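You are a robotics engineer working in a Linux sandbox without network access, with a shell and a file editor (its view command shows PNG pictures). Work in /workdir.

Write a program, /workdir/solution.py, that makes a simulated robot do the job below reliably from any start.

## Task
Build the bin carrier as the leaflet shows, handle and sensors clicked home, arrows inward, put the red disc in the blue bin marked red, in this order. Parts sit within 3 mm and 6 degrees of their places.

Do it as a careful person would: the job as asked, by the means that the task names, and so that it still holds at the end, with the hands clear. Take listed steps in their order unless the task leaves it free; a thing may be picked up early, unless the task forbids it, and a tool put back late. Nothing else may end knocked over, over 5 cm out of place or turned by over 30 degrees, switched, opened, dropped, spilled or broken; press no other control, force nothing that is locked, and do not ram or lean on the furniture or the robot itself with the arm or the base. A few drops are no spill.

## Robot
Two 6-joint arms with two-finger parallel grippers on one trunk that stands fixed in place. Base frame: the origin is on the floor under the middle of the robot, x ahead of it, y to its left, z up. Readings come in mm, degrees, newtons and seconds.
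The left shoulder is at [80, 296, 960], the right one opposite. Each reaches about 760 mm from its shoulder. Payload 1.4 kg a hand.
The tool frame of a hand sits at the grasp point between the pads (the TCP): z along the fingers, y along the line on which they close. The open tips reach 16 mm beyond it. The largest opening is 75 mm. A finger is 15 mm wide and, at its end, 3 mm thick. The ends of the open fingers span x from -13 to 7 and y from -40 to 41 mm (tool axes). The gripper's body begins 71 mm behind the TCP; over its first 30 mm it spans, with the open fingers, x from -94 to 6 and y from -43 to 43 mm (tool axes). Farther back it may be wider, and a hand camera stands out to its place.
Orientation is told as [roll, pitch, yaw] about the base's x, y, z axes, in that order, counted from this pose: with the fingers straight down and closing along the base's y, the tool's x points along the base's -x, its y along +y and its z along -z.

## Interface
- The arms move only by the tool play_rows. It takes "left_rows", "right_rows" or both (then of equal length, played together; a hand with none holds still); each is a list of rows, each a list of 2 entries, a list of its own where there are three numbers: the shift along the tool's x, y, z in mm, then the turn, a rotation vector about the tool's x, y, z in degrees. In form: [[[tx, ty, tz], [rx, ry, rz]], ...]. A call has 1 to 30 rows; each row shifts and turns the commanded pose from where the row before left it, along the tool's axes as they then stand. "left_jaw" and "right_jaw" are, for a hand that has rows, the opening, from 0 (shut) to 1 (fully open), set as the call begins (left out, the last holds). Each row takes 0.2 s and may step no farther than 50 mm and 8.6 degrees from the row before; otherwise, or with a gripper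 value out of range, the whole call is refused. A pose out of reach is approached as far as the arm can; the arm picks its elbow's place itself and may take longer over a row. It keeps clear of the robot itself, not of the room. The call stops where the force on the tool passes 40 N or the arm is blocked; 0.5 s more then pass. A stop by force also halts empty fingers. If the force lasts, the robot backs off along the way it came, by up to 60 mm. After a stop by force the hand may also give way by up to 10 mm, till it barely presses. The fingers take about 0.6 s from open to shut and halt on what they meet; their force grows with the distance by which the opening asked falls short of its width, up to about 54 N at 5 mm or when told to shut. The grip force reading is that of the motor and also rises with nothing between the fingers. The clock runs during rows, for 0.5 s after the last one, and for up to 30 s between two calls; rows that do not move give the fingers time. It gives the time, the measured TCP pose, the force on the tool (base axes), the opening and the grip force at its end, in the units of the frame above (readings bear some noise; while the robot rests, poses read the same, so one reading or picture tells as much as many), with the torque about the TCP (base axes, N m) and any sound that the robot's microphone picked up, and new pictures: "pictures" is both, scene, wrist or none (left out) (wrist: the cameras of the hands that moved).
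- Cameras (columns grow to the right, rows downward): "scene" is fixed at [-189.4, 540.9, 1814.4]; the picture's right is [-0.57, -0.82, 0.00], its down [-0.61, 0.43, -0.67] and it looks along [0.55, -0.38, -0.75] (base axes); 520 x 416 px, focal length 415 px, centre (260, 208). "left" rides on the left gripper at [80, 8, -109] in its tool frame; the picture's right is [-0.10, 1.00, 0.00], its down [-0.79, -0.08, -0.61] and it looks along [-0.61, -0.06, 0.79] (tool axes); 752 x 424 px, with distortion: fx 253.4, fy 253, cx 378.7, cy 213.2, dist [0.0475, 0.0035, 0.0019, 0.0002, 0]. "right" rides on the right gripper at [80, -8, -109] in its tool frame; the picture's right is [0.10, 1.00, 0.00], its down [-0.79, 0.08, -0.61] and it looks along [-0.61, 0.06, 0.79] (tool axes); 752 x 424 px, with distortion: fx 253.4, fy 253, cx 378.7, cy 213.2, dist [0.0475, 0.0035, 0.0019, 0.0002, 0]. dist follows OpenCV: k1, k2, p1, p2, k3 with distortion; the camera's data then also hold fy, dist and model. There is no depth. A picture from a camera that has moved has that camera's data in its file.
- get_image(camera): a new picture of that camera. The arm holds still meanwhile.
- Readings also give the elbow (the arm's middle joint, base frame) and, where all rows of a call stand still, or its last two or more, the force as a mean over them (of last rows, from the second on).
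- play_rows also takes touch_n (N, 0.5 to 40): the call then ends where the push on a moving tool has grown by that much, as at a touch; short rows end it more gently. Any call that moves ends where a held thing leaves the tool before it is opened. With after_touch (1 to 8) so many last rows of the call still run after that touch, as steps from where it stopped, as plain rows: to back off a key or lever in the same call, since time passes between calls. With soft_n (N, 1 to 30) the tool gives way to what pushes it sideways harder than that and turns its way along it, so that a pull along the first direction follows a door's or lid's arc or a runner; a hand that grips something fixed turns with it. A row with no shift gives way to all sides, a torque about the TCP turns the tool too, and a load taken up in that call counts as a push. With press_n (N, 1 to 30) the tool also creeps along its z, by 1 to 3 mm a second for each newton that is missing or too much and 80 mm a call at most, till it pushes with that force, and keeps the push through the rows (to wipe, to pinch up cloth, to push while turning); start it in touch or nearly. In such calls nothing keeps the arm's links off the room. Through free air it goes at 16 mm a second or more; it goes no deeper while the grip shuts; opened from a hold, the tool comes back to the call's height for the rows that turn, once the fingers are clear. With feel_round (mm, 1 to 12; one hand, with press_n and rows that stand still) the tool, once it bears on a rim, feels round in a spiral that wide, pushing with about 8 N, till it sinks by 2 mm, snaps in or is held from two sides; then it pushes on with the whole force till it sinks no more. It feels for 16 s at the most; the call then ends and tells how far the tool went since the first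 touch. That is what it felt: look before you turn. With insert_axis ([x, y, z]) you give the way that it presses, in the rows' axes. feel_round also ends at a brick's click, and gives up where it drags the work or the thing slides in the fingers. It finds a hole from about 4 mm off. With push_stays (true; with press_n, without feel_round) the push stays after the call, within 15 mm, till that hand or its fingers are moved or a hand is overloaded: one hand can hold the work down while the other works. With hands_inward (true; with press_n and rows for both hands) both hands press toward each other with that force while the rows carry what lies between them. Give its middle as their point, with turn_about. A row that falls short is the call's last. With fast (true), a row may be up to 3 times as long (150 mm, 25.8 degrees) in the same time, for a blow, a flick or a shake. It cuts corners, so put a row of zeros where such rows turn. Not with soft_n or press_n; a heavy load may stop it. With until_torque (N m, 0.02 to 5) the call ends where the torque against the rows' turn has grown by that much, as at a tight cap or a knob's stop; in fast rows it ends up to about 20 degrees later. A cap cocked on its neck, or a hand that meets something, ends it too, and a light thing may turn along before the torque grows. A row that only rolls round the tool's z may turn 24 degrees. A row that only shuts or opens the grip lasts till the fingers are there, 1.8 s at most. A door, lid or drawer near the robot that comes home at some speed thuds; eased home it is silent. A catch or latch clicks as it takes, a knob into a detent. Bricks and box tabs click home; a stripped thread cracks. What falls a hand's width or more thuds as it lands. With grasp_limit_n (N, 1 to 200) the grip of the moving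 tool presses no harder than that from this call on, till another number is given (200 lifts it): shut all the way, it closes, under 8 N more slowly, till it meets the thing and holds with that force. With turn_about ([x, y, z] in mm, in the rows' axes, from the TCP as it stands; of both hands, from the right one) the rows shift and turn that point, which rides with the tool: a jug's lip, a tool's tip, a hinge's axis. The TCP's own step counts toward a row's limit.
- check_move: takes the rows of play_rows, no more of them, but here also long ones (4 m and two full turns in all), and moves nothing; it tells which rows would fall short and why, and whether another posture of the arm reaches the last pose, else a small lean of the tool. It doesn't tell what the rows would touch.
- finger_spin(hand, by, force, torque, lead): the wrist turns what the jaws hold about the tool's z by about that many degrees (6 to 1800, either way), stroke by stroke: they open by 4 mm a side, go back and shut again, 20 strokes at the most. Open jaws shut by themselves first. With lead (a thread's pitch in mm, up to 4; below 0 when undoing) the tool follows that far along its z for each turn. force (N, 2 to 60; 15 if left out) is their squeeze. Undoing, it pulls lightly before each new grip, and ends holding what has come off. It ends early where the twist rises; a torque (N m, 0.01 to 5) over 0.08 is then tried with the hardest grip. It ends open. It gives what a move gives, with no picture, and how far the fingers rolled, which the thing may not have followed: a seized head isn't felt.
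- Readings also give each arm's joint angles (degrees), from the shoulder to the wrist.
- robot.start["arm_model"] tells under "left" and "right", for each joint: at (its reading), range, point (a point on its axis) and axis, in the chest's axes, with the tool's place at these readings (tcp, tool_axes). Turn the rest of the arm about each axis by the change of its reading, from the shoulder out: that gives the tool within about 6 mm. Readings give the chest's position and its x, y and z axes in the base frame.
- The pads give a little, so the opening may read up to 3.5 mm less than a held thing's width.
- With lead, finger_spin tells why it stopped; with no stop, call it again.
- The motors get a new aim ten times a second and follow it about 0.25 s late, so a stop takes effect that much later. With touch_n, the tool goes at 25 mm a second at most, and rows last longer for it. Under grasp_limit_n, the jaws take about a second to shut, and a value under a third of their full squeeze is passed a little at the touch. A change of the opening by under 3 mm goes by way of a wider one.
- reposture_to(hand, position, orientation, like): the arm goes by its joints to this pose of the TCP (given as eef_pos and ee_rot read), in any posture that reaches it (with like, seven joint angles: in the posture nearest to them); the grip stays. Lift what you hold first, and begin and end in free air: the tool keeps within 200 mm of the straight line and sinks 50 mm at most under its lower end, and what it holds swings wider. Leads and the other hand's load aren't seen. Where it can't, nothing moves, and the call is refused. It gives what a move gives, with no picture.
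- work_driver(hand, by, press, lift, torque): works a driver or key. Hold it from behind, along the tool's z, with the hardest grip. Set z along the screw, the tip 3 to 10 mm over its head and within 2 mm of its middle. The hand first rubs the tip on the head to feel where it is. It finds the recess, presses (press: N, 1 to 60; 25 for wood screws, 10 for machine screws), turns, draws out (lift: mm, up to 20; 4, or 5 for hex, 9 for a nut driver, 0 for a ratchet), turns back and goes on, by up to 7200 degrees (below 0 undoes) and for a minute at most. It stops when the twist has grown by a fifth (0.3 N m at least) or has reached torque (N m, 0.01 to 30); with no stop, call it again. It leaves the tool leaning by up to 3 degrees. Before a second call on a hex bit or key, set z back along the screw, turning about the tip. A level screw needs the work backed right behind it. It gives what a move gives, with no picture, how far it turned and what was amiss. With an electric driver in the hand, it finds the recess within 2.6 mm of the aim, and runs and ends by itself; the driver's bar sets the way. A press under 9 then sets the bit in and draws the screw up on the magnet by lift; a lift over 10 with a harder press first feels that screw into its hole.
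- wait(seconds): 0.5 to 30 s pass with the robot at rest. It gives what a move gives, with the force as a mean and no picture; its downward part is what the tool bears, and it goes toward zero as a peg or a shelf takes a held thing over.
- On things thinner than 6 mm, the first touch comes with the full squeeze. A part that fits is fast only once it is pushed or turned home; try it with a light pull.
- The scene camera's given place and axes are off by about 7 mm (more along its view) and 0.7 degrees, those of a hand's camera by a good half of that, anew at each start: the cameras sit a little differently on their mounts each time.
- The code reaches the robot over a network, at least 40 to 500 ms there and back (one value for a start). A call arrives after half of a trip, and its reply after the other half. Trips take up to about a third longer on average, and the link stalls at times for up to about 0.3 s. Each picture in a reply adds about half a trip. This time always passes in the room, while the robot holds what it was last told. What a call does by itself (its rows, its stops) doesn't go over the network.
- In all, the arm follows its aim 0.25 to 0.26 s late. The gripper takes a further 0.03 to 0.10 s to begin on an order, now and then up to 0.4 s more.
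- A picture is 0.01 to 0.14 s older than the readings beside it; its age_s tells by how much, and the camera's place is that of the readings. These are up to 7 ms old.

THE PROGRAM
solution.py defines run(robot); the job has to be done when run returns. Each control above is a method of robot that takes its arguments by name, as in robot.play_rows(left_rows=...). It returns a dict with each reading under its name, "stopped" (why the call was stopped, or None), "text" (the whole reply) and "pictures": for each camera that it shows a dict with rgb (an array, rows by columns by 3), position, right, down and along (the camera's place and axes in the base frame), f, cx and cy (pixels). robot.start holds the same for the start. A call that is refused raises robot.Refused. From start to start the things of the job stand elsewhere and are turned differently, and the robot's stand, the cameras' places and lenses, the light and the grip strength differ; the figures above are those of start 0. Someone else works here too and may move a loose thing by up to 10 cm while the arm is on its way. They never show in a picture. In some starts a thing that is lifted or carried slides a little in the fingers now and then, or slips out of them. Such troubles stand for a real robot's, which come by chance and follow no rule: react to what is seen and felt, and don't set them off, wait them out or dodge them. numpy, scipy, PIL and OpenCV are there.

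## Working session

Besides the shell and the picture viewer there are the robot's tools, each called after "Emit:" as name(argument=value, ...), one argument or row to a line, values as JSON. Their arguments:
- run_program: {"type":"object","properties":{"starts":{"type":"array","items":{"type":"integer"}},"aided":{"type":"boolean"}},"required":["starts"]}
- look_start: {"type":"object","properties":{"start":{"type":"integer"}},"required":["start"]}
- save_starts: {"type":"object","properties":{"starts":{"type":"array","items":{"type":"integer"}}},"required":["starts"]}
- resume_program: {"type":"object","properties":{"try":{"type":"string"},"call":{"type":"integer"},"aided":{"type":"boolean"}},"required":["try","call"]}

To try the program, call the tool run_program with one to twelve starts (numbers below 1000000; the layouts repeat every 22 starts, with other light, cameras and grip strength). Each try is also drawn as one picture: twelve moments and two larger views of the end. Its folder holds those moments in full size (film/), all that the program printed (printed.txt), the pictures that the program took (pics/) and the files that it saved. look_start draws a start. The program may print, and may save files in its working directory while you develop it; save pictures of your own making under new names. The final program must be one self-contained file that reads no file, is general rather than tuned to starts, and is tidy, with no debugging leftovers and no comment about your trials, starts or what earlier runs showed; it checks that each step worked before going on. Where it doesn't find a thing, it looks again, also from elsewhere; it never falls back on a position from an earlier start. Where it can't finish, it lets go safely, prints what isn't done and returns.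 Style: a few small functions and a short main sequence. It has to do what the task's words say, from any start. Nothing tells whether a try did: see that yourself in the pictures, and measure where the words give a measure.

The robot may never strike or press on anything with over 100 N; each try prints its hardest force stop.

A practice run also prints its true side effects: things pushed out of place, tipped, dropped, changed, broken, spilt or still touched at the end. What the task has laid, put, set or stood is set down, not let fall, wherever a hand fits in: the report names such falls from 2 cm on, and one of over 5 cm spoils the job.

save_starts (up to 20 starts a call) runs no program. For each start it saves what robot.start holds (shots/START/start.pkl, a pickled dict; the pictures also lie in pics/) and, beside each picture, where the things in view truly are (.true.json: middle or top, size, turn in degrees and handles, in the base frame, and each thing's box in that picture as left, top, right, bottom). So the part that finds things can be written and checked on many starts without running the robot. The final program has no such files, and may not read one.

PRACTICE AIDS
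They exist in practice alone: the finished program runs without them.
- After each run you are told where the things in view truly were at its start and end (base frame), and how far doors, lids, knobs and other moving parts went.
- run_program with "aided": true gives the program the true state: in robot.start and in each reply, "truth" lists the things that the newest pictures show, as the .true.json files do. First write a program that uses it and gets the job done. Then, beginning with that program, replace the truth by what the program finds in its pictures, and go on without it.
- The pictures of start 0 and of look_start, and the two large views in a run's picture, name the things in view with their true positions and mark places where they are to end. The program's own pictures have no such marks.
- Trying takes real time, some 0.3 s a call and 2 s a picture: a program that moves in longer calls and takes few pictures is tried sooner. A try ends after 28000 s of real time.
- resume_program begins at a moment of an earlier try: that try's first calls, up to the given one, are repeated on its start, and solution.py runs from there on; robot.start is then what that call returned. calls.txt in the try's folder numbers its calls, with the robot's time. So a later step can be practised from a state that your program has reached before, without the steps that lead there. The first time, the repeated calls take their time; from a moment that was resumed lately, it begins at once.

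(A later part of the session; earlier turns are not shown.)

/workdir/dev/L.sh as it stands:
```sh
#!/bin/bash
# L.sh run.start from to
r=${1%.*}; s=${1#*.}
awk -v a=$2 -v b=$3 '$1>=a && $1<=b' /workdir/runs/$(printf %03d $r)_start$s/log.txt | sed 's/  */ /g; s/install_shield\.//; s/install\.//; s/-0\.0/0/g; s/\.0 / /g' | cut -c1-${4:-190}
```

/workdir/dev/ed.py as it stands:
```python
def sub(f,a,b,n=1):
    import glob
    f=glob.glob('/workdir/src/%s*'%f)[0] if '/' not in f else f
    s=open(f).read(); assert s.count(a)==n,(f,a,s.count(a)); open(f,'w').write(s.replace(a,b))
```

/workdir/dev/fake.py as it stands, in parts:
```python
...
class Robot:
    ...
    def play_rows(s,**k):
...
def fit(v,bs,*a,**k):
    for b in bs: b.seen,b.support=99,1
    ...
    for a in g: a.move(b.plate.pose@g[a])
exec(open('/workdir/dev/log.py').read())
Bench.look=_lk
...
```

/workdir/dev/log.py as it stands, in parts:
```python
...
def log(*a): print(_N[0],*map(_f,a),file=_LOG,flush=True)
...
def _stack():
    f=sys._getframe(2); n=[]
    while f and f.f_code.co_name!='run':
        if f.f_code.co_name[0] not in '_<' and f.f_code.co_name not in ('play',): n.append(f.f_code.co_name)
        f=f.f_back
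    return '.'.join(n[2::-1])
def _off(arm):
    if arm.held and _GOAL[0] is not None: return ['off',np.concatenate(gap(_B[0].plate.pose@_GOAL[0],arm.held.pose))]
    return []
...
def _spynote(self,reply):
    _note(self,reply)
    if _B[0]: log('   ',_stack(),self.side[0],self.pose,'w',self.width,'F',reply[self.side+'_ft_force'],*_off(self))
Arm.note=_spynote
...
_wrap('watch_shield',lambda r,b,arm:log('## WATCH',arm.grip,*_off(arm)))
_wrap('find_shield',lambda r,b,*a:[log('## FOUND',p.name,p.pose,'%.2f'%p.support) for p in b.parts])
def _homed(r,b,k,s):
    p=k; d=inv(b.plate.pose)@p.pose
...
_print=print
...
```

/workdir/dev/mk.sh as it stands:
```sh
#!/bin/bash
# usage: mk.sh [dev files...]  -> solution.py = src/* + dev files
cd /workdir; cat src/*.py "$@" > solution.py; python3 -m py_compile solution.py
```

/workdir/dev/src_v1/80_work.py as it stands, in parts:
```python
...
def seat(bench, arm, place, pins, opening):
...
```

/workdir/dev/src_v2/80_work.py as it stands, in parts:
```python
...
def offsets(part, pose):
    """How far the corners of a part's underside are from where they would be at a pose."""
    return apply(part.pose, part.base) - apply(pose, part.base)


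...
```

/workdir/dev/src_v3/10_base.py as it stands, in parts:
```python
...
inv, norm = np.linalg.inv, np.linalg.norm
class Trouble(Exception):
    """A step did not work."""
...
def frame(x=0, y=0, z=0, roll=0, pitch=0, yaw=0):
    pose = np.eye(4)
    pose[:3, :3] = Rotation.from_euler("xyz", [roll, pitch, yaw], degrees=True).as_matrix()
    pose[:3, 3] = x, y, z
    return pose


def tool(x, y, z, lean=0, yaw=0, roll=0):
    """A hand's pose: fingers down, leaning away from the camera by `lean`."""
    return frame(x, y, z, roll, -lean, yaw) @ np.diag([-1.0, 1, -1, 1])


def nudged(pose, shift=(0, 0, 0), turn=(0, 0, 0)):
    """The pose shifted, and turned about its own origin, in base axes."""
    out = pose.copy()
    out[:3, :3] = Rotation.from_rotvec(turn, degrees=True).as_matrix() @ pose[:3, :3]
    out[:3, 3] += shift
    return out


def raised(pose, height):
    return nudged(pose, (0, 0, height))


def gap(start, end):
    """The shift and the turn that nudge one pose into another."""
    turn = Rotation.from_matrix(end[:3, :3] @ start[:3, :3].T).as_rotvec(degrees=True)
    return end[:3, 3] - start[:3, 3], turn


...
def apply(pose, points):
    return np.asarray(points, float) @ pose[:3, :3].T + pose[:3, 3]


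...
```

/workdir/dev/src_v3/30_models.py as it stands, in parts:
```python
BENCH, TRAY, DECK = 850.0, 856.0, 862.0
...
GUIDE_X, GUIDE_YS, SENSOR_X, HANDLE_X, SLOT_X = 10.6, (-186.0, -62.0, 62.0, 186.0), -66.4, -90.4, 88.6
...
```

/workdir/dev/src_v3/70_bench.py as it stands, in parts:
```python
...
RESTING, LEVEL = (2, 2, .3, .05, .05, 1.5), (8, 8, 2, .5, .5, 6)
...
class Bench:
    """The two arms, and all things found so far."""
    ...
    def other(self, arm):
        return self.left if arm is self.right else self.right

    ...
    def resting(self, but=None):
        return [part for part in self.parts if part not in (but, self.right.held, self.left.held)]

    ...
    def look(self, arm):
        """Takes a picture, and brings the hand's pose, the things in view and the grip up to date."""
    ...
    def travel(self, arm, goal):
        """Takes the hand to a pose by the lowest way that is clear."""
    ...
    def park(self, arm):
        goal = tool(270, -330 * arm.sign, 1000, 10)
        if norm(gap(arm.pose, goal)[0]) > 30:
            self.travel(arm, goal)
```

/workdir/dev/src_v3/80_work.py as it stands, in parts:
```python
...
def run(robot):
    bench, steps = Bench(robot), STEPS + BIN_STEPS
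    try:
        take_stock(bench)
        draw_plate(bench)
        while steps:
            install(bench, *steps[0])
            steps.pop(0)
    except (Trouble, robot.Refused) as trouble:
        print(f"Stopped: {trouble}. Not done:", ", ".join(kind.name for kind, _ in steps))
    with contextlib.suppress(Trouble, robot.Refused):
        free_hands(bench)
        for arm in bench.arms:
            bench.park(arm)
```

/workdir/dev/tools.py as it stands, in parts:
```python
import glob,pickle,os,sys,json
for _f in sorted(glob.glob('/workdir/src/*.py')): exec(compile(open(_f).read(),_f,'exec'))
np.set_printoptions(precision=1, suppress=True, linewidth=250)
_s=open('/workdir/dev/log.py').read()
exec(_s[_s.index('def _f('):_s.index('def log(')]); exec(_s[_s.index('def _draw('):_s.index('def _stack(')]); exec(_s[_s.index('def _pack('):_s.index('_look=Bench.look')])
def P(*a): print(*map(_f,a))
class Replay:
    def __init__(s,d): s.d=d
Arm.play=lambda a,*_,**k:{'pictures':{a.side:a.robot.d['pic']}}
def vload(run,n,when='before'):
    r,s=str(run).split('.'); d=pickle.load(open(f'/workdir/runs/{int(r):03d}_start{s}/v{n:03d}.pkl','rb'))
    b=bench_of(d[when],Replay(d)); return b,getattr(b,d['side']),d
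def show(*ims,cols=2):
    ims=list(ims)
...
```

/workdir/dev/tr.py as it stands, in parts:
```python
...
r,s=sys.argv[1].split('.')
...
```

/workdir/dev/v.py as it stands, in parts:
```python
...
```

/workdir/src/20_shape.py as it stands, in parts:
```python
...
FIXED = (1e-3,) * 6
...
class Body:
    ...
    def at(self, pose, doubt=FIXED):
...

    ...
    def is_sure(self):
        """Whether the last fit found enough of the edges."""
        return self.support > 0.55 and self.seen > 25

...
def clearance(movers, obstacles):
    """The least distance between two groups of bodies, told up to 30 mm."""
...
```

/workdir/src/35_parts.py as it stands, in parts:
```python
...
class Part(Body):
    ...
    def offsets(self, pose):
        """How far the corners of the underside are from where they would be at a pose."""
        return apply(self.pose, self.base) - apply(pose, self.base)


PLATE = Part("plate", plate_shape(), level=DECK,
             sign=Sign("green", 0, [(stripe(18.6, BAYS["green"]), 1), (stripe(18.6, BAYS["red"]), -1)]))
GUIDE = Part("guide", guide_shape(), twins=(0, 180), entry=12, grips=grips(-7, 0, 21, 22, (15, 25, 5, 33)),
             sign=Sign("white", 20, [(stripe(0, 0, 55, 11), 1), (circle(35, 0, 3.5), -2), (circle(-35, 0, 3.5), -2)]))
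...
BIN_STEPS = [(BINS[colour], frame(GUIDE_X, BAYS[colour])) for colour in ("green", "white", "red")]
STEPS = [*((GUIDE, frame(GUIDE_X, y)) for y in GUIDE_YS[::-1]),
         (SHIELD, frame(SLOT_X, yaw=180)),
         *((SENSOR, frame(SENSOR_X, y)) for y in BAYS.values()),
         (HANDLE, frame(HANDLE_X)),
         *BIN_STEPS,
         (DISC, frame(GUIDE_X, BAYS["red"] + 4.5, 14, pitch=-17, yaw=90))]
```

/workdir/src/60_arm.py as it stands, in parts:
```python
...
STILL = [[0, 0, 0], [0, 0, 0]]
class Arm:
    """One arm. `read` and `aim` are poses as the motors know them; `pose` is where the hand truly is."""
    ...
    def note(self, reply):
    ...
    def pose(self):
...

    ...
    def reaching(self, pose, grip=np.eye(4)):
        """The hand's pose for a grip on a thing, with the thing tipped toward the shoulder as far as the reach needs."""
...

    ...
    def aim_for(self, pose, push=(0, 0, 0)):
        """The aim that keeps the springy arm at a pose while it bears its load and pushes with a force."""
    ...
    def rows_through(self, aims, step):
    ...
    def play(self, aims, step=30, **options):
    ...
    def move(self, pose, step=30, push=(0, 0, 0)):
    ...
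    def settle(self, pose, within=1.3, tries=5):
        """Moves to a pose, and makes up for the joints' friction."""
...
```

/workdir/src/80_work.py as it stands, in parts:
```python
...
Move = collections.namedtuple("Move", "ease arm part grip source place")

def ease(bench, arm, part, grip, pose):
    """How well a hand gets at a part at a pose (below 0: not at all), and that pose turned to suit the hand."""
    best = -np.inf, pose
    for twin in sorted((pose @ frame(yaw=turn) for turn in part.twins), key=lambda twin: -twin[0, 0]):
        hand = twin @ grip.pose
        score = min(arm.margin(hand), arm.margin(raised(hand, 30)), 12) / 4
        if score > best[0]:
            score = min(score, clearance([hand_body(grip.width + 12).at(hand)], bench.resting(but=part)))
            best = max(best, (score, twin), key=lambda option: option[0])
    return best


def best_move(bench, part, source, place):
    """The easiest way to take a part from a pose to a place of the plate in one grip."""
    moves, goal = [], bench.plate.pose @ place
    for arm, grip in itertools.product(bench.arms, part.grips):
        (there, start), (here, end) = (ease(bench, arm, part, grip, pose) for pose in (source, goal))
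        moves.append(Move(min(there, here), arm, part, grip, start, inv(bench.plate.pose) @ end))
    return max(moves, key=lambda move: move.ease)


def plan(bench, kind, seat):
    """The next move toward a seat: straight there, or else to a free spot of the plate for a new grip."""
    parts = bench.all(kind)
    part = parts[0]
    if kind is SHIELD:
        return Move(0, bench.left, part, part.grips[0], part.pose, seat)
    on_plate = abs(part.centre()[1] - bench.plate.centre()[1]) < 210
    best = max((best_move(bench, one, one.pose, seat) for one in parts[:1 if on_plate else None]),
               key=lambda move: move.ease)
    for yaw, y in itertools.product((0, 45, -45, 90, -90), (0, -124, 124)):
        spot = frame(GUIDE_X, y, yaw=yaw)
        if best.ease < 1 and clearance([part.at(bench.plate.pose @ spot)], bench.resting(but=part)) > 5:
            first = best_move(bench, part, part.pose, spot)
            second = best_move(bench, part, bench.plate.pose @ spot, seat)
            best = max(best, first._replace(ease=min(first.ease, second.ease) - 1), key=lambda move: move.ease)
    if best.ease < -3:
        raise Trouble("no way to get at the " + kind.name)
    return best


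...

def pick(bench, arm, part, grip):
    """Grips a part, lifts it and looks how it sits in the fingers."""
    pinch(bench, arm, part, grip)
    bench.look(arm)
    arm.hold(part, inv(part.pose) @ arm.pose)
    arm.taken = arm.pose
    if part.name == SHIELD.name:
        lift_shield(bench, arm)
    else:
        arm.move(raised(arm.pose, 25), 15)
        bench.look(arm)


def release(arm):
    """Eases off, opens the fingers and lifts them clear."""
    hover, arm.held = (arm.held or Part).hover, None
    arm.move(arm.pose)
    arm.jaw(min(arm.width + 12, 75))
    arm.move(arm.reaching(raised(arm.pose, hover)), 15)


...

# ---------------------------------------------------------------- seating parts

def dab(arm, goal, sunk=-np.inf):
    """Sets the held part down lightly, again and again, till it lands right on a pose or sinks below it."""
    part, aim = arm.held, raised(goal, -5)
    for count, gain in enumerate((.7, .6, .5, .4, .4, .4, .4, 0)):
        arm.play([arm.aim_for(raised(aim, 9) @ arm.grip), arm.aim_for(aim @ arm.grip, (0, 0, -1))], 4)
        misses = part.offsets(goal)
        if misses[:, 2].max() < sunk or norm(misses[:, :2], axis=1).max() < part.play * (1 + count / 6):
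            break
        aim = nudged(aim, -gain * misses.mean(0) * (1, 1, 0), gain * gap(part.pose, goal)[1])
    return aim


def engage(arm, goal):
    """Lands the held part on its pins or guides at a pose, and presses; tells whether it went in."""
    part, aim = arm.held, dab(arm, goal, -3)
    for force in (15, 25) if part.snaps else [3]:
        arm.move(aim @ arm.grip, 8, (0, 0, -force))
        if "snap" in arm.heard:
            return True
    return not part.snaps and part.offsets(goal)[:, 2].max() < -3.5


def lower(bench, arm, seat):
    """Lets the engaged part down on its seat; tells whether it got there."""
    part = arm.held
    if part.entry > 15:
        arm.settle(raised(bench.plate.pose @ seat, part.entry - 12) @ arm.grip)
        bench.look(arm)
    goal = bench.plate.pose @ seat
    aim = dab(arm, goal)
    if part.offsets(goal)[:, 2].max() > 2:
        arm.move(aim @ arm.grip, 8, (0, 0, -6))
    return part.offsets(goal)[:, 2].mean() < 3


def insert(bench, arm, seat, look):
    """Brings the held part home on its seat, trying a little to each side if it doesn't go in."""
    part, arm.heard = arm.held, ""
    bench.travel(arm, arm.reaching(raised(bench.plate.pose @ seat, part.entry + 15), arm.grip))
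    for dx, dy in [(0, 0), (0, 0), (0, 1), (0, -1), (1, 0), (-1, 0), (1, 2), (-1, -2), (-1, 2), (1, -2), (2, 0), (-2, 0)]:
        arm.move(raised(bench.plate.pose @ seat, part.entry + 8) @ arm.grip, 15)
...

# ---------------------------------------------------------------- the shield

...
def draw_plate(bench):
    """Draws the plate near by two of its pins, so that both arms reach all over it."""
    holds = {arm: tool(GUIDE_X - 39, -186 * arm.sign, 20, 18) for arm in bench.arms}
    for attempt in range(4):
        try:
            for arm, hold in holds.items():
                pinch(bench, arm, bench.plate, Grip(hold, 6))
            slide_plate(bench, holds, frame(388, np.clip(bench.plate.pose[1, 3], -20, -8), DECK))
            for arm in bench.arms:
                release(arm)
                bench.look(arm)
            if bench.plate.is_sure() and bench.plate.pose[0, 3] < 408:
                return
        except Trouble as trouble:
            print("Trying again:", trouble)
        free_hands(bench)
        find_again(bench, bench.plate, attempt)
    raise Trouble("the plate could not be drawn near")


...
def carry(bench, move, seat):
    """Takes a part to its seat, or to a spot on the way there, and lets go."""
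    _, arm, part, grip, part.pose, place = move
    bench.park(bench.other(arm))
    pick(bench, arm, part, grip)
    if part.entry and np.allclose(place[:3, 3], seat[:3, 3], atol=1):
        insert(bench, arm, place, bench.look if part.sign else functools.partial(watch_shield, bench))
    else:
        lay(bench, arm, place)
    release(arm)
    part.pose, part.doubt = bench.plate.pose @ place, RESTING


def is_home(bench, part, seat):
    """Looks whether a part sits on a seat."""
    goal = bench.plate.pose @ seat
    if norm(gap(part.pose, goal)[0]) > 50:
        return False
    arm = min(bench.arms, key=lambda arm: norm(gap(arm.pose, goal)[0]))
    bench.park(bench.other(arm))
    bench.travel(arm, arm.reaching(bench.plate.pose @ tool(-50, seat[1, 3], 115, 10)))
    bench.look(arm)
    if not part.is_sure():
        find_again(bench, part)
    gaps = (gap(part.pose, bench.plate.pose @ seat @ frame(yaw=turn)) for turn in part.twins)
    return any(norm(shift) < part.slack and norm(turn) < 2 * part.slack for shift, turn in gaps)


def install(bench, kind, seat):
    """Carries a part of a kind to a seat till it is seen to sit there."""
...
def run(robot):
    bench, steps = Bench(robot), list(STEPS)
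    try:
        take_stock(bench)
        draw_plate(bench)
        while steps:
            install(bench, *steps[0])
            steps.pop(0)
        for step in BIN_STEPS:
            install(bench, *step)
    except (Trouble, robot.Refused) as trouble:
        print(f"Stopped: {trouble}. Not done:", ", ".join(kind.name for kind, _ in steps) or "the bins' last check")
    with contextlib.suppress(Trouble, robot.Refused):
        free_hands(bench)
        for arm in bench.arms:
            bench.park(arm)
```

```bash
cd /workdir && cat > dev/e.py <<'E'
exec(open('/workdir/dev/ed.py').read())
sub('20','''        """Whether the last fit found enough of the edges."""
        return self.support > 0.55 and self.seen > 25''','''        """Whether the last fit found enough of the edges."""
        return self.seen > 25 and self.support > 0.57 - self.seen / 2500''')
sub('35','''        return apply(self.pose, self.base) - apply(pose, self.base)
''','''        return apply(self.pose, self.base) - apply(pose, self.base)

    def astray(self, pose):
        """The largest of these offsets sideways."""
        return norm(self.offsets(pose)[:, :2], axis=1).max()
''')
sub('80','''    """The easiest way to take a part from a pose to a place of the plate in one grip."""
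    moves, goal = [], bench.plate.pose @ place
    for arm, grip in itertools.product(bench.arms, part.grips):
        (there, start), (here, end) = (ease(bench, arm, part, grip, pose) for pose in (source, goal))
        moves.append(Move(min(there, here), arm, part, grip, start, inv(bench.plate.pose) @ end))
''','''    """The easiest way to take a part from a pose to another in one grip."""
    moves = []
    for arm, grip in itertools.product(bench.arms, part.grips):
        (there, start), (here, end) = (ease(bench, arm, part, grip, pose) for pose in (source, place))
        moves.append(Move(min(there, here), arm, part, grip, start, end))
''')
sub('80','''        spot = frame(GUIDE_X, y, yaw=yaw)
        if best.ease < 1 and clearance([part.at(bench.plate.pose @ spot)], bench.resting(but=part)) > 5:
            first = best_move(bench, part, part.pose, spot)
            second = best_move(bench, part, bench.plate.pose @ spot, seat)
''','''        spot = bench.plate.pose @ frame(GUIDE_X, y, yaw=yaw)
        if best.ease < 1 and clearance([part.at(spot)], bench.resting(but=part)) > 5:
            first, second = best_move(bench, part, part.pose, spot), best_move(bench, part, spot, seat)
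''')
s=open('/workdir/src/80_work.py').read()
a=s.index('def dab('); b=s.index('# ---------------------------------------------------------------- the shield')
s=s[:a]+'''def dab(arm, goal, sunk=-np.inf):
    """Sets the held part down lightly, again and again, till it lands right on a pose or sinks below it."""
    part, aim = arm.held, raised(goal, -5)
    for count, gain in enumerate((.7, .6, .5, .4, .4, .4, .4, 0)):
        arm.play([arm.aim_for(raised(aim, 9) @ arm.grip), arm.aim_for(aim @ arm.grip, (0, 0, -1))], 4)
        misses = part.offsets(goal)
        if misses[:, 2].max() < sunk or part.astray(goal) < part.play * (1 + count / 6):
            break
        aim = nudged(aim, -gain * misses.mean(0) * (1, 1, 0), gain * gap(part.pose, goal)[1])
    return aim


def engage(arm, goal):
    """Lands the held part on its pins or guides at a pose, and presses; tells whether it went in."""
    part, aim = arm.held, dab(arm, goal, -3)
    for force in (15, 25) if part.snaps else [3]:
        arm.move(aim @ arm.grip, 8, (0, 0, -force))
        if "snap" in arm.heard:
            return True
    return not part.snaps and part.offsets(goal)[:, 2].max() < -3.5


def lower(bench, arm, seat):
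    """Lets the engaged part down on its seat; tells whether it got there."""
    part = arm.held
    if part.entry > 15:
        arm.settle(raised(seat, part.entry - 12) @ arm.grip)
        bench.look(arm)
        if part.astray(seat) > 5:
            return False
    aim = dab(arm, seat)
    if part.offsets(seat)[:, 2].max() > 2:
        arm.move(aim @ arm.grip, 8, (0, 0, -6))
    return part.offsets(seat)[:, 2].mean() < 3 and part.astray(seat) < 4.5


def insert(bench, arm, seat, look):
    """Brings the held part home on its seat, trying a little to each side if it doesn't go in."""
    part, arm.heard = arm.held, ""
    bench.travel(arm, arm.reaching(raised(seat, part.entry + 30), arm.grip))
    look(arm)
    for shift in (0.5 + 0.8 * part.play) * np.array(PROBES):
        arm.settle(raised(seat, part.entry + 8) @ arm.grip, 3, 2)
        look(arm)
        if part.snaps and part.offsets(seat)[:, 2].max() < 2:
            return
        if engage(arm, nudged(seat, (*shift, part.entry))) and (part.snaps or lower(bench, arm, seat)):
            return
    raise Trouble(f"the {part.name} does not go in")


def lay(bench, arm, place):
    """Sets the held part down where nothing has to fit."""
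    bench.travel(arm, raised(place, arm.held.hover) @ arm.grip)
    bench.look(arm)
    for height, within in [(arm.held.hover / 2, 2.5), (0, 1.8)]:
        arm.settle(raised(place, height) @ arm.grip, within)


'''+s[b:]
open('/workdir/src/80_work.py','w').write(s)
sub('80','''seating parts

''','''seating parts

PROBES = [(0, 0), (0, 0), (0, 1), (0, -1), (1, 0), (-1, 0), (1, 2), (-1, -2), (-1, 2), (1, -2), (2, 0), (-2, 0)]


''')
sub('80','''bench.plate.pose[0, 3] < 408:
                return
''','''bench.plate.pose[0, 3] < 408:
                bench.plate.doubt = FIXED
                return
''')
sub('80','''so that both arms reach all over it."""''','''so that both arms reach all over it.

    From then on, all else is measured against it.
    """''')
sub('80','part.pose, part.doubt = bench.plate.pose @ place, RESTING','part.pose, part.doubt = place, RESTING')
sub('80','''    goal = bench.plate.pose @ seat
    if norm(gap(part.pose, goal)[0]) > 50:
        return False
    arm = min(bench.arms, key=lambda arm: norm(gap(arm.pose, goal)[0]))
    bench.park(bench.other(arm))
    bench.travel(arm, arm.reaching(bench.plate.pose @ tool(-50, seat[1, 3], 115, 10)))
''','''    if norm(gap(part.pose, seat)[0]) > 50:
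        return False
    arm = min(bench.arms, key=lambda arm: norm(gap(arm.pose, seat)[0]))
    bench.park(bench.other(arm))
    bench.travel(arm, arm.reaching(tool(bench.plate.pose[0, 3] - 50, seat[1, 3], DECK + 115, 10)))
''')
sub('80','gap(part.pose, bench.plate.pose @ seat @ frame(yaw=turn))','gap(part.pose, seat @ frame(yaw=turn))')
sub('80','''        while steps:
            install(bench, *steps[0])
            steps.pop(0)
        for step in BIN_STEPS:
            install(bench, *step)
''','''        for kind, seat in STEPS + BIN_STEPS:
            install(bench, kind, bench.plate.pose @ seat)
            steps = steps[1:]
''')
sub('80','Bench(robot), list(STEPS)','Bench(robot), STEPS')
sub('dev/log.py','gap(_B[0].plate.pose@_GOAL[0],arm.held.pose)','gap(_GOAL[0],arm.held.pose)')
sub('dev/log.py',"p=k; d=","p=k; s=inv(b.plate.pose)@s; d=")
sub('dev/log.py',"    if _B[0]: log('   ',_stack()","    if _B[0] and 'view' not in _stack(): log('   ',_stack()")
sub('dev/log.py',"for p in b.parts])\ndef _homed","for p in b.parts if _N[0]<60])\ndef _homed")
E
python3 dev/e.py && dev/mk.sh dev/log.py && python3 dev/fake.py 3 && grep "##" /tmp/fake/log.txt | grep -v "HOME True\|PLAN\|FOUND"| cut -c1-150 | tail -20; grep -n "plate.pose" src/80_work.py
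```

```text
time 459.1999999999901 calls 267 cpu 17.167688394
124 ## WATCH <0.0 -70.0 62.0 0.0 15.2 -90.0> off [-0.7 0.6 69.5 0.1 0.1 -0.0]
127 ## WATCH <0.0 -70.0 62.0 0.0 15.2 -90.0> off [-0.7 0.6 47.5 0.1 0.1 -0.0]
39:        spot = bench.plate.pose @ frame(GUIDE_X, y, yaw=yaw)
187:    bench.travel(watcher, bench.plate.pose @ tool(-20, -120, 170, 45, 25))
211:        before, plate.pose = plate.pose, frame(*middle[1], DECK, yaw=yaw) @ frame(*-middle[0])
212:        ways = {arm: gap(plate.pose @ hold, goal @ hold)[0] for arm, hold in holds.items()}
216:        force = np.clip(force + 0.12 * (10 - norm(gap(before, plate.pose)[0])), 3, 18)
217:        ahead = line(plate.pose, goal, 20)[0]
231:            slide_plate(bench, holds, frame(388, np.clip(bench.plate.pose[1, 3], -20, -8), DECK))
235:            if bench.plate.is_sure() and bench.plate.pose[0, 3] < 408:
266:    bench.travel(arm, arm.reaching(tool(bench.plate.pose[0, 3] - 50, seat[1, 3], DECK + 115, 10)))
299:            install(bench, kind, bench.plate.pose @ seat)
```

```bash
cd /workdir && grep -h "pinch.jaw" runs/01[368]_start*/log.txt | awk '{for(i=1;i<=NF;i++) if($i=="w") print $(i+1)}' | awk '$1>18 && $1<23' | sort | uniq -c | tr '\n' ' '; cat > dev/e.py <<'E'
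exec(open('/workdir/dev/ed.py').read())
sub('80','''def plan(bench, kind, seat):''','''def free_spots(bench, part):
    """Poses on the plate at which a part can lie for a while."""
    spots = (bench.plate.pose @ frame(GUIDE_X, y, yaw=yaw) for yaw in (0, 45, -45, 90, -90) for y in (0, -124, 124))
    return (spot for spot in spots if clearance([part.at(spot)], bench.resting(but=part)) > 5)


def plan(bench, kind, seat):''')
sub('80','''    for yaw, y in itertools.product((0, 45, -45, 90, -90), (0, -124, 124)):
        spot = bench.plate.pose @ frame(GUIDE_X, y, yaw=yaw)
        if best.ease < 1 and clearance([part.at(spot)], bench.resting(but=part)) > 5:
''','''    for spot in free_spots(bench, part):
        if best.ease < 1:
''')
sub('80','''    """Eases off, opens the fingers and lifts them clear."""''','''    """Eases off, opens the fingers and draws them clear."""''')
sub('80','arm.move(arm.reaching(raised(arm.pose, hover)), 15)','arm.move(arm.reaching(arm.pose @ frame(z=-1.1 * hover)), 15)')
sub('80','''# ---------------------------------------------------------------- the shield
''','''def tip_over(bench, arm, grip):
    """Stands the held guide on its edge and lets go, so that it turns by a quarter."""
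    poses = (spot @ frame(z=9, roll=roll) for spot in free_spots(bench, arm.held) for roll in (56, -56))
    _, place = max((ease(bench, arm, arm.held, grip, pose, [0]) for pose in poses), key=lambda option: option[0])
    lay(bench, arm, place)
    release(arm)


# ---------------------------------------------------------------- the shield
''')
sub('80','def ease(bench, arm, part, grip, pose):','def ease(bench, arm, part, grip, pose, turns):')
sub('80','for turn in part.twins), key=lambda twin','for turn in turns), key=lambda twin')
sub('80','(ease(bench, arm, part, grip, pose) for pose in (source, place))','(ease(bench, arm, part, grip, pose, part.twins) for pose in (source, place))')
sub('80','''    pick(bench, arm, part, grip)
    if part.entry''','''    pick(bench, arm, part, grip)
    if part.name == GUIDE.name and arm.width < grip.width - 1.4:
        tip_over(bench, arm, grip)
        raise Trouble("the guide lay on its side")
    if part.entry''')
E
python3 dev/e.py; cat > dev/drop.py <<'E'

import random
_rng=random.Random(); _DROPS=collections.Counter()
DROP={'guide':2}
_play=Arm.play
def _dropplay(self,aims,step=30,**o):
    if self.held and step==40 and 'hands' not in _stack() and 'tip_over' not in _stack():
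        key=(self.held.name,len(_B[0].parts))
        if _DROPS[key]<DROP.get(self.held.name,0) and len(aims)>5:
            _DROPS[key]+=1
            rows=self.rows_through(aims,step)[:30]; k=_rng.randrange(1,len(rows)-1)
            self.note(self.robot.play_rows(**{self.side+'_rows':rows[:k]}))
            log('## DROP',self.held.pose)
            self.note(self.robot.play_rows(**{self.side+'_rows':rows[k:k+2],self.side+'_jaw':(self.width+5)/75}))
            r=self.robot.play_rows(**{self.side+'_rows':rows[k+2:]+[STILL],self.side+'_jaw':0})
            p=self.held.pose; self.note(r); self.held.pose=p
            raise Trouble('test drop')
    return _play(self,aims,step,**o)
Arm.play=_dropplay
_init2=Bench.__init__
def _seed(self,robot): _rng.seed(str(robot.start['left_eef_pos'])); _init2(self,robot)
Bench.__init__=_seed
STEPS=STEPS[:5]; BIN_STEPS=[]
def print(*a,**k):
    if 'file' in k: _print(*a,**k)
    else: log('## PRINT',*a)
E
dev/mk.sh dev/log.py dev/drop.py; cat dev/S.sh
```

```text
      5 21.4      45 21.6      24 21.7      16 21.8       6 21.9      16 22.0       6 22.1 #!/bin/bash
# summary of a run batch
for d in /workdir/runs/$(printf %03d $1)_start${2:-*}; do echo "== $(basename $d)"; python3 - $d <<'PY'
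import sys,re
out=[];last=0
for l in open(sys.argv[1]+'/log.txt'):
    n=int(l.split()[0]) if l[0].isdigit() else last
    l=l.replace('-0.0','0').replace('.0 ',' ').strip()
    if '## HOME' in l:
        m=re.search(r'HOME (\w+) (\w+).*?(\[.*?\]).*> (\S+)',l); out.append('%s%s+%d%s%s'%('' if m[1]=='True' else 'NOT ',m[2][:3],n-last,m[3],m[4][1:4])); last=n
    elif '## CAL' in l: out.append(' '.join(l.split()[2:5]))
    elif '## PRINT' in l or '## REFOUND' in l or ('!!' in l and "['heard: snap']" not in l): out.append('\n   '+l[:130]+'\n  ')
print('  ',' '.join(out).replace('\n   \n','\n'))
PY
done
```

Emit:
run_program(
  starts=[8,19,18],
  aided=true,
)

```text
start 8: the program ran to its end; ended at 784 s after 485 calls; force stops 1, the hardest at 40 N; side effects: none; picture: runs/019_start8/film.png
truly, at the start (base frame, mm): carrier plate middle [456.0, 1.0, 876.0], turned -89.0 degrees; bin guide middle [407.0, -267.0, 866.0], turned -88.0 degrees; bin guide middle [409.0, -319.0, 866.0], turned -88.0 degrees; bin guide middle [411.0, -371.0, 866.0], turned -88.0 degrees; bin guide middle [413.0, -423.0, 866.0], turned -88.0 degrees; splash shield middle [553.0, 435.0, 906.0], turned -87.0 degrees; carrier bin middle [427.0, 566.0, 895.0], turned -87.0 degrees; carrier bin middle [435.0, 429.0, 895.0], turned -87.0 degrees; carrier bin middle [443.0, 292.0, 895.0], turned -87.0 degrees; bin sensor middle [369.0, -482.0, 865.0], turned -88.0 degrees; bin sensor middle [415.0, -480.0, 865.0], turned -88.0 degrees; bin sensor middle [461.0, -478.0, 865.0], turned -88.0 degrees; pull handle middle [420.0, -600.0, 876.0], turned 2.0 degrees; red disc middle [418.0, -544.0, 890.0], turned 92.0 degrees; guide parts tray middle [413.0, -432.0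, 869.0], turned -88.0 degrees; top machine drawer middle [429.0, -545.0, 692.0], slid to 0.0 (shut 0.0, open 360.0)
truly, at the end (base frame, mm): carrier plate middle [408.0, -6.0, 876.0], turned -89.0 degrees; bin guide middle [416.0, 181.0, 872.0], turned -89.0 degrees; bin guide middle [417.0, 56.0, 872.0], turned -89.0 degrees; bin guide middle [418.0, -68.0, 872.0], turned -89.0 degrees; bin guide middle [420.0, -192.0, 872.0], turned -90.0 degrees; splash shield middle [496.0, -5.0, 912.0], turned 91.0 degrees; carrier bin middle [440.0, 567.0, 895.0], turned -87.0 degrees; carrier bin middle [446.0, 436.0, 895.0], turned -90.0 degrees; carrier bin middle [453.0, 319.0, 895.0], turned -104.0 degrees; bin sensor middle [369.0, -482.0, 865.0], turned -88.0 degrees; bin sensor middle [415.0, -480.0, 865.0], turned -88.0 degrees; bin sensor middle [461.0, -478.0, 865.0], turned -88.0 degrees; pull handle middle [420.0, -600.0, 876.0], turned 2.0 degrees; red disc middle [418.0, -544.0, 890.0], turned 92.0 degrees; guide parts tray middle [413.0, -432.0, 869.0], turned -88.0 degrees; bin kit tray middle [477.0, 432.0, 866.0], turned -87.0 degrees
truly, parts that move: top machine drawer slides from 0 (shut) to 360 (open) mm: 0 at the start, 0 to 0 on the way, 0 at the end; bin drawer slides from 0 (shut) to 170 (open) mm: 0 at the start, 0 to 0 on the way, 0 at the end; second cupboard door turns from 0 (shut) to 110 (open) degrees: 0 at the start, 0 to 0 on the way, 0 at the end

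start 19: the program ran to its end; ended at 849 s after 562 calls; force stops 0; side effects: none; picture: runs/019_start19/film.png
truly, at the start (base frame, mm): carrier plate middle [460.0, -18.0, 876.0], turned -88.0 degrees; bin guide middle [384.0, -277.0, 866.0], turned -87.0 degrees; bin guide middle [387.0, -329.0, 866.0], turned -87.0 degrees; bin guide middle [391.0, -381.0, 866.0], turned -87.0 degrees; bin guide middle [394.0, -433.0, 866.0], turned -87.0 degrees; splash shield middle [561.0, 411.0, 906.0], turned -94.0 degrees; carrier bin middle [453.0, 556.0, 895.0], turned -94.0 degrees; carrier bin middle [444.0, 420.0, 895.0], turned -94.0 degrees; carrier bin middle [434.0, 283.0, 895.0], turned -94.0 degrees; bin sensor middle [351.0, -492.0, 865.0], turned -87.0 degrees; bin sensor middle [397.0, -489.0, 865.0], turned -87.0 degrees; bin sensor middle [443.0, -487.0, 865.0], turned -87.0 degrees; pull handle middle [405.0, -609.0, 876.0], turned 3.0 degrees; red disc middle [401.0, -553.0, 890.0], turned 93.0 degrees; blue bin marked red top [461.0, 556.0, 859.0], turned -94.0 degrees; guide parts tray middle [394.0, -442.0, 869.0], turned -87.0 degrees
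truly, at the end (base frame, mm): carrier plate middle [406.0, -17.0, 876.0], turned -89.0 degrees; bin guide middle [414.0, 169.0, 872.0], turned -89.0 degrees; bin guide middle [415.0, 45.0, 872.0], turned 91.0 degrees; bin guide middle [417.0, -79.0, 872.0], turned -89.0 degrees; bin guide middle [418.0, -204.0, 872.0], turned -90.0 degrees; splash shield middle [495.0, -17.0, 912.0], turned 91.0 degrees; carrier bin middle [472.0, 553.0, 895.0], turned -93.0 degrees; carrier bin middle [464.0, 416.0, 895.0], turned -93.0 degrees; carrier bin middle [456.0, 280.0, 895.0], turned -93.0 degrees; bin sensor middle [351.0, -493.0, 865.0], turned -87.0 degrees; bin sensor middle [397.0, -490.0, 865.0], turned -87.0 degrees; bin sensor middle [443.0, -487.0, 865.0], turned -87.0 degrees; pull handle middle [404.0, -610.0, 876.0], turned 3.0 degrees; red disc middle [401.0, -554.0, 890.0], turned 93.0 degrees; blue bin marked red top [479.0, 552.0, 859.0], turned -93.0 degrees; guide parts tray middle [394.0, -442.0, 869.0], turned -87.0 degrees

start 18: the program ran to its end; ended at 757 s after 427 calls; force stops 1, the hardest at 40 N; side effects: none; picture: runs/019_start18/film.png
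truly, at the start (base frame, mm): carrier plate middle [506.0, -10.0, 876.0], turned -98.0 degrees; bin guide middle [394.0, -296.0, 866.0], turned -90.0 degrees; bin guide middle [394.0, -348.0, 866.0], turned -90.0 degrees; bin guide middle [394.0, -400.0, 866.0], turned -90.0 degrees; bin guide middle [394.0, -452.0, 866.0], turned -90.0 degrees; splash shield middle [567.0, 437.0, 906.0], turned -88.0 degrees; carrier bin middle [443.0, 569.0, 895.0], turned -88.0 degrees; carrier bin middle [449.0, 432.0, 895.0], turned -88.0 degrees; carrier bin middle [455.0, 295.0, 895.0], turned -88.0 degrees; bin sensor middle [348.0, -509.0, 865.0], turned -90.0 degrees; bin sensor middle [394.0, -509.0, 865.0], turned -90.0 degrees; bin sensor middle [440.0, -509.0, 865.0], turned -90.0 degrees; pull handle middle [393.0, -629.0, 876.0], turned 0.0 degrees; red disc middle [394.0, -573.0, 890.0], turned 90.0 degrees; blue bin marked red top [451.0, 569.0, 859.0], turned -88.0 degrees; guide parts tray middle [394.0, -461.0, 869.0], turned -90.0 degrees
truly, at the end (base frame, mm): carrier plate middle [394.0, -10.0, 876.0], turned -90.0 degrees; bin guide middle [403.0, 176.0, 872.0], turned -89.0 degrees; bin guide middle [404.0, 52.0, 872.0], turned -90.0 degrees; bin guide middle [405.0, -72.0, 872.0], turned 90.0 degrees; bin guide middle [405.0, -196.0, 872.0], turned 90.0 degrees; splash shield middle [482.0, -9.0, 912.0], turned 90.0 degrees; carrier bin middle [442.0, 570.0, 895.0], turned -88.0 degrees; carrier bin middle [446.0, 433.0, 895.0], turned -88.0 degrees; carrier bin middle [450.0, 296.0, 895.0], turned -88.0 degrees; bin sensor middle [347.0, -501.0, 865.0], turned -96.0 degrees; bin sensor middle [393.0, -505.0, 865.0], turned -96.0 degrees; bin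 sensor middle [438.0, -509.0, 865.0], turned -96.0 degrees; pull handle middle [380.0, -624.0, 876.0], turned -6.0 degrees; red disc middle [386.0, -568.0, 890.0], turned 84.0 degrees; blue bin marked red top [450.0, 570.0, 859.0], turned -88.0 degrees; guide parts tray middle [398.0, -457.0, 869.0], turned -96.0 degrees
```

```bash
cd /workdir && dev/S.sh 19 | grep -v "test drop\|^ *$\|left the tool\|thud" | cut -c1-200
```

```text
== 019_start18
   CAL 8.3 54 
   89 ## REFOUND guide <429.3 -102.9 861.8 -11.6 -6.3 -0.1> 0.58/143
   108 ## REFOUND guide <437.9 100.2 865 7.5 -5.2 -1.3> 0.98/153
   gui+132[-0.6 0.3 0].97 
   151 ## REFOUND guide <448.2 -56.3 865.7 -3.7 -5.5 -5.6> 0.67/141
   173 ## REFOUND guide <427 25.7 863.3 8.5 -5.4 -2.2> 0.78/148
   NOT gui+43[22.4 -29 1.3].83 gui+25[-0.5 0 -0.1].97 
   219 ## REFOUND guide <425 -241.8 846.1 5.8 1 -2.1> 0.54/107
   244 ## PRINT Trying again: the guide lay on its side
   249 ## REFOUND guide <414.1 -28.4 855.3 17.1 -5.2 -3.1> 0.79/163
   NOT gui+51[10 43.5 -5.4].69 gui+23[0 -0.4 -0.1].97 
   293 ## REFOUND guide <417 -289 842.9 0.9 -6.6 2.0> 0.52/137
   303 !! stopped in row 1 (right hand): the force on the tool passed its limit at 40 N (the readings are from after the stop); the c
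   303 ## PRINT Trying again: stopped in row 1 (right hand): the force on the tool passed its limit at 40 N (the readings are from af
   308 ## REFOUND guide <422.5 -290.2 845.7 -2.5 -6.9 -0.2> 0.61/141
   332 ## PRINT Trying again: the guide lay on its side
   337 ## REFOUND guide <402.2 -164.2 859.3 -1 -1.2 0> 0.92/126
   NOT gui+65[-0.9 39.4 -2.7].93 gui+25[0.1 -0.1 0.0].96 shi+62[-0.2 0.8 0.2].75
== 019_start19
   CAL 6.9 54 
   85 ## REFOUND guide <400.2 -251.3 852.4 9.4 -7.8 29.6> 0.54/126
   106 ## PRINT Trying again: the guide lay on its side
   111 ## REFOUND guide <409.5 -13.5 854.6 -4.9 -3 -0.5> 0.56/124
   136 ## PRINT Trying again: the guide lay on its side
   142 ## REFOUND guide <412 -23.5 848.6 2.9 -2.2 0.2> 0.66/89
   163 ## PRINT Trying again: the guide lay on its side
   169 ## REFOUND guide <404.8 -17.9 847.2 -0.6 -6.3 -1.6> 0.58/144
   193 ## PRINT Trying again: the guide lay on its side
   199 ## REFOUND guide <395.3 -7.9 858.9 -3.5 -2.1 -8.6> 0.66/136
   218 ## PRINT Trying again: the guide lay on its side
   224 ## REFOUND guide <407.1 -32.4 855.9 3.2 -2.4 0.1> 0.59/126
   247 ## PRINT Trying again: the guide lay on its side
   255 ## REFOUND guide <402.4 4.1 859 1.2 -0.5 2.1> 0.97/171
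   277 ## REFOUND guide <402.5 141.7 860.3 -4.7 -0.8 0.2> 0.96/170
   NOT gui+279[-0.4 -25.3 -1.7].83 gui+26[-0.6 0.2 0].93 
   328 ## REFOUND guide <432.9 -230.7 860.2 -13.3 -2.5 1.9> 0.58/71
   350 ## REFOUND guide <440 -164.9 866.8 0.6 -4.4 6.1> 0.98/144
   gui+71[-0.7 0.1 -0.1].94 
   395 ## REFOUND guide <424.7 -165.1 863.2 -9.5 -5.5 0.5> 0.91/167
   414 ## REFOUND guide <407.7 -164.9 860.6 6.1 -0.6 2.6> 0.98/144
   gui+62[-0.5 0 0].94 
   457 ## REFOUND guide <409.3 -259.2 857.7 -8.3 -1.6 0.1> 0.98/155
   474 ## REFOUND guide <407.4 -256.5 860 0.4 0.1 0.8> 0.98/164
   gui+58[-0.4 -0.4 0.1].97 shi+65[-0.1 -0.4 0.1].79
== 019_start8
   CAL 4.4 54 
   81 ## REFOUND guide <417.8 -12.1 864.3 -1.3 -4.4 4.1> 0.64/152
   100 ## REFOUND guide <416 -3 864.4 -0.6 -3.9 3.5> 0.66/142
   108 !! stopped in row 5 (left hand): the force on the tool passed its limit at 40 N (the readings are from after the stop); the co
   108 ## PRINT Trying again: stopped in row 5 (left hand): the force on the tool passed its limit at 40 N (the readings are from aft
   118 ## REFOUND guide <419.7 2.7 860.1 -3.6 -6.1 1.0> 0.60/133
   139 ## PRINT Trying again: the guide lay on its side
   148 ## REFOUND guide <407.3 -17.3 858.3 3.3 -0.8 0.1> 0.54/129
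   166 ## PRINT Trying again: the guide lay on its side
   171 ## REFOUND guide <405 14.2 861.2 0.4 0 -0.2> 0.85/157
   gui+195[-0.1 0.3 0.0].74 
   216 ## REFOUND guide <449.8 -88.2 864.7 -0.9 -6 0.6> 0.98/123
   226 ## PRINT Trying again: the fingers missed the guide
   231 ## REFOUND guide <449.3 -82 864.6 0.5 -6.2 2.0> 0.87/145
   254 ## REFOUND guide <436 -37.4 864 0.6 -5.4 1.7> 0.88/166
   gui+88[-0.5 -0.2 -0.1].64 
   302 ## REFOUND guide <421.7 -129.9 860.7 -10.2 -9.9 1.7> 0.78/155
   322 ## REFOUND guide <409.5 -88.3 856 15.2 -4.4 -1.5> 0.84/159
   NOT gui+41[1.9 -26 -3.1].85 gui+28[-0.5 -0.1 -0.1].65 
   371 ## REFOUND guide <402 -403.6 852.3 -7.9 -1.8 2.8> 0.98/142
   390 ## REFOUND guide <407.6 -327.9 855.3 0.4 -0.2 8.3> 0.98/146
   gui+64[-0.3 -0.4 0].97 shi+68[-0.1 -0.3 -0.1].72
```

```bash
cd /workdir && dev/L.sh 19.19 111 142 190 | grep -v "park\|survey" | cut -c1-190;  python3 dev/v.py 19.19:111 19.19:115 19.19:123 19.19:125 2>&1 | tail -1; ls runs/019_start19/v1[0-4]*.jpg | xargs -n1 basename | tr '\n' ' '
```

```text
111 look r local [-4.4 1.5 0.1 0 0 -0.3] pl:0.87/484 gu:0.55/19 gu:0.79/59 G:0.47/45 sh:0.63/47
111 ## REFOUND guide <409.5 -13.5 854.6 -4.9 -3 -0.5> 0.56/124
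111 ## PLAN t=171 cpu=23 3 left guide [<-7 0 21 0 -15 0.0> 22] <409.5 -13.5 854.6 -4.9 -3 -0.5> <404.3 166.7 861.9 0 0 -0.1>
113 pick.pinch.jaw l <267.4 330.1 999 0.3 -9.6 0.1> w 37.6 F [-0.4 -1.2 -0.6]
114 pick.pinch.travel l <400.2 -13.6 908.9 -5.2 -18 0.9> w 37.6 F [1.4 -2.1 0.6]
115 look l local [-4.9 3.1 -1.6 0.2 0.1 -0.3] pl:0.84/493 G:0.88/24 sh:0.48/25 gu:0.47/133
116 pinch.settle.move l <400.8 -14.1 901.6 -5.3 -18 0.8> w 37.6 F [3.7 -4.4 1.7]
117 pinch.settle.move l <401.5 -12.4 898.1 -5.2 -18 0.9> w 37.6 F [0.4 -0.1 0.4]
118 pinch.settle.move l <401.5 -12.5 881.9 -5.2 -18.2 1.0> w 37.6 F [4.1 -4.3 3.5]
119 pinch.settle.move l <401.4 -12.3 881.1 -5.2 -18.2 0.9> w 37.6 F [1.3 -1.4 4.8]
120 pinch.settle.move l <401.2 -12.1 880.7 -5.4 -18.4 0.5> w 37.6 F [-0.7 -0.4 6.4]
121 pinch.settle.move l <401.6 -11.9 880.1 -5.6 -18.2 0.7> w 37.6 F [-0.8 -0.4 8.2]
122 pinch.settle.move l <401.4 -12.2 880.1 -5.5 -18.2 0.7> w 37.6 F [-1.8 1.8 7.6]
123 pick.pinch.jaw l <401.1 -9.8 879.2 -4.6 -18.3 0.7> w 19.6 F [-2.9 1.9 6.8]
124 look l local [-4.8 2.5 0 0.2 -0.1 -0.5] pl:0.84/445 sh:0.72/26 gu:0.47/71
125 carry.pick.move l <399.4 -8.8 898.1 -3.9 -17.6 0.4> w 19.6 F [0.3 -0.2 -1.2] off [3 -178.2 9.8 -4.2 -2.1 -0.5]
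126 look l local [-5.1 2.6 -1.9 0.2 0.1 -0.3] pl:0.87/479 G:0.87/21 sh:0.67/33 gu:0.50/73 off [2.6 -178.1 7.7 -4.2 -1.9 -0.4] grip <-6.9 0.7 26.8 0.5 -15.5 -0.3>
127 tip_over.lay.travel l <396.6 3.3 915.3 -55.7 -9 12.7> w 19.6 F [0.2 -0.6 0.3] off [-0.7 -185.8 38.7 -55.1 0 0.1]
128 look l local [-4.6 2.1 -2.1 0.3 0.5 -0.3] pl:0.87/400 gu:0.68/58 gu:0.73/74 gu:0.63/46 se:0.57/41 ha:0.82/37 gu:0.37/60 off [-0.2 -186.2 38.6 -55.1 0.2 0.4] grip <-6.9 0.7 26.8 0.5 -15.5
129 lay.settle.move l <395.4 4.4 899.9 -55.5 -8.6 12.8> w 19.6 F [0 -0.5 0.8] off [-2 -184.7 23.2 -55.1 0.3 0.4]
130 lay.settle.move l <396.3 4.6 900.1 -56.3 -8.5 12.6> w 19.6 F [-0.6 -0.3 0.5] off [-1.2 -184.7 23.8 -55.8 0.5 0.1]
131 lay.settle.move l <394.6 3.5 884.1 -56.2 -8.5 12.5> w 19.6 F [2.3 -0.4 -0.1] off [-3 -185.7 7.7 -55.7 0.5 0.0]
132 lay.settle.move l <395.9 4.5 883.1 -56.1 -8.4 12.6> w 19.6 F [-1.3 1.2 0.0] off [-1.6 -184.7 6.6 -55.6 0.6 0.2]
133 lay.settle.move l <397.8 4.3 885 -56.4 -8.8 12.8> w 19.6 F [2 -0.7 -0.7] off [0.4 -185 8.7 -55.8 0.1 0.1]
134 tip_over.release.move l <396.2 4.7 883.2 -56.2 -8.6 12.8> w 19.6 F [1.1 -0.4 0.4]
135 tip_over.release.jaw l <397.4 2.5 888 -56.9 -8.8 12.7> w 31.6 F [-0.3 -0.9 0.0]
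136 tip_over.release.move l <388.5 29.3 906.4 -56.7 -8.7 12.5> w 31.6 F [1.7 -1.5 -1.5]
136 ## PRINT Trying again: the guide lay on its side
137 free_hands.release.move l <387.2 28.3 906.1 -56.6 -8.6 12.4> w 31.6 F [1.1 -0.2 -0.2]
138 free_hands.release.jaw l <387 28.9 905.7 -56.5 -8.5 12.4> w 43.6 F [-1.7 -0.3 -0.6]
139 free_hands.release.move l <376.9 55 924.9 -56.2 -8.3 12.6> w 43.6 F [1.7 -1.5 -0.9]
142 look r local [-4.8 0.2 -2.7 -0.5 -0.2 0] pl:0.86/351 G:0.69/105 W:0.55/50 sh:0.49/77
142 ## REFOUND guide <412 -23.5 848.6 2.9 -2.2 0.2> 0.66/89
142 ## PLAN t=219 cpu=27 3 left guide [<-7 0 21 0 -15 0.0> 22] <412 -23.5 848.6 2.9 -2.2 0.2> <404.3 166.7 861.9 0 0 -0.1>
AttributeError: 'NoneType' object has no attribute 'shape'
v101.jpg v111.jpg v115.jpg v124.jpg v126.jpg v128.jpg v142.jpg v146.jpg 
```

```bash
cd /workdir && python3 dev/v.py 19.19:111r:150,200,300,220,1.7 19.19:111:150,200,300,220,1.7 19.19:115r:230,200,300,220,1.7 19.19:128r:230,150,300,220,1.7 19.19:255r:230,200,300,220,1.7 19.18:219r:200,200,300,220,1.7; python3 dev/tr.py 19.19 'bin guide' 100 | head -14 | cut -c1-80
```

```text
101 [406.0 -17.0] -89.0 [[8.6 -20.2 44.0] [-23.4 -311.6 4.0] [-21.4 -363.7 4.0] 
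111 [406.0 -17.0] -89.0 [[13.1 2.8 11.0] [-23.4 -311.6 4.0] [-21.4 -363.7 4.0] [
115 [406.0 -17.0] -89.0 [[13.1 2.8 11.0] [-23.4 -311.6 4.0] [-21.4 -363.7 4.0] [
124 [406.0 -17.0] -89.0 [[13.1 7.8 11.0] [-23.4 -311.6 4.0] [-21.4 -363.7 4.0] [
126 [406.0 -17.0] -89.0 [[11.2 9.8 27.0] [-23.4 -311.6 4.0] [-21.4 -363.7 4.0] [
128 [406.0 -17.0] -89.0 [[9.3 15.8 49.0] [-23.4 -311.6 4.0] [-21.4 -363.7 4.0] [
142 [406.0 -17.0] -89.0 [[9.0 -0.2 11.0] [-23.4 -311.6 4.0] [-21.4 -363.7 4.0] [
146 [406.0 -17.0] -89.0 [[9.0 -0.2 11.0] [-23.4 -311.6 4.0] [-21.4 -363.7 4.0] [
154 [406.0 -17.0] -89.0 [[9.8 -12.2 11.0] [-23.4 -311.6 4.0] [-21.4 -363.7 4.0] 
156 [406.0 -17.0] -89.0 [[8.8 -12.2 34.0] [-23.4 -311.6 4.0] [-21.4 -363.7 4.0] 
158 [406.0 -17.0] -89.0 [[1.3 15.0 58.0] [-23.4 -311.6 4.0] [-21.4 -363.7 4.0] [
169 [406.0 -17.0] -89.0 [[1.0 1.0 11.0] [-23.4 -311.6 4.0] [-21.4 -363.7 4.0] [-
173 [406.0 -17.0] -89.0 [[1.0 1.0 11.0] [-23.4 -311.6 4.0] [-21.4 -363.7 4.0] [-
181 [406.0 -17.0] -89.0 [[1.0 2.0 11.0] [-23.4 -311.6 4.0] [-21.4 -363.7 4.0] [-Exception ignored on flushing sys.stdout:
BrokenPipeError: [Errno 32] Broken pipe
```

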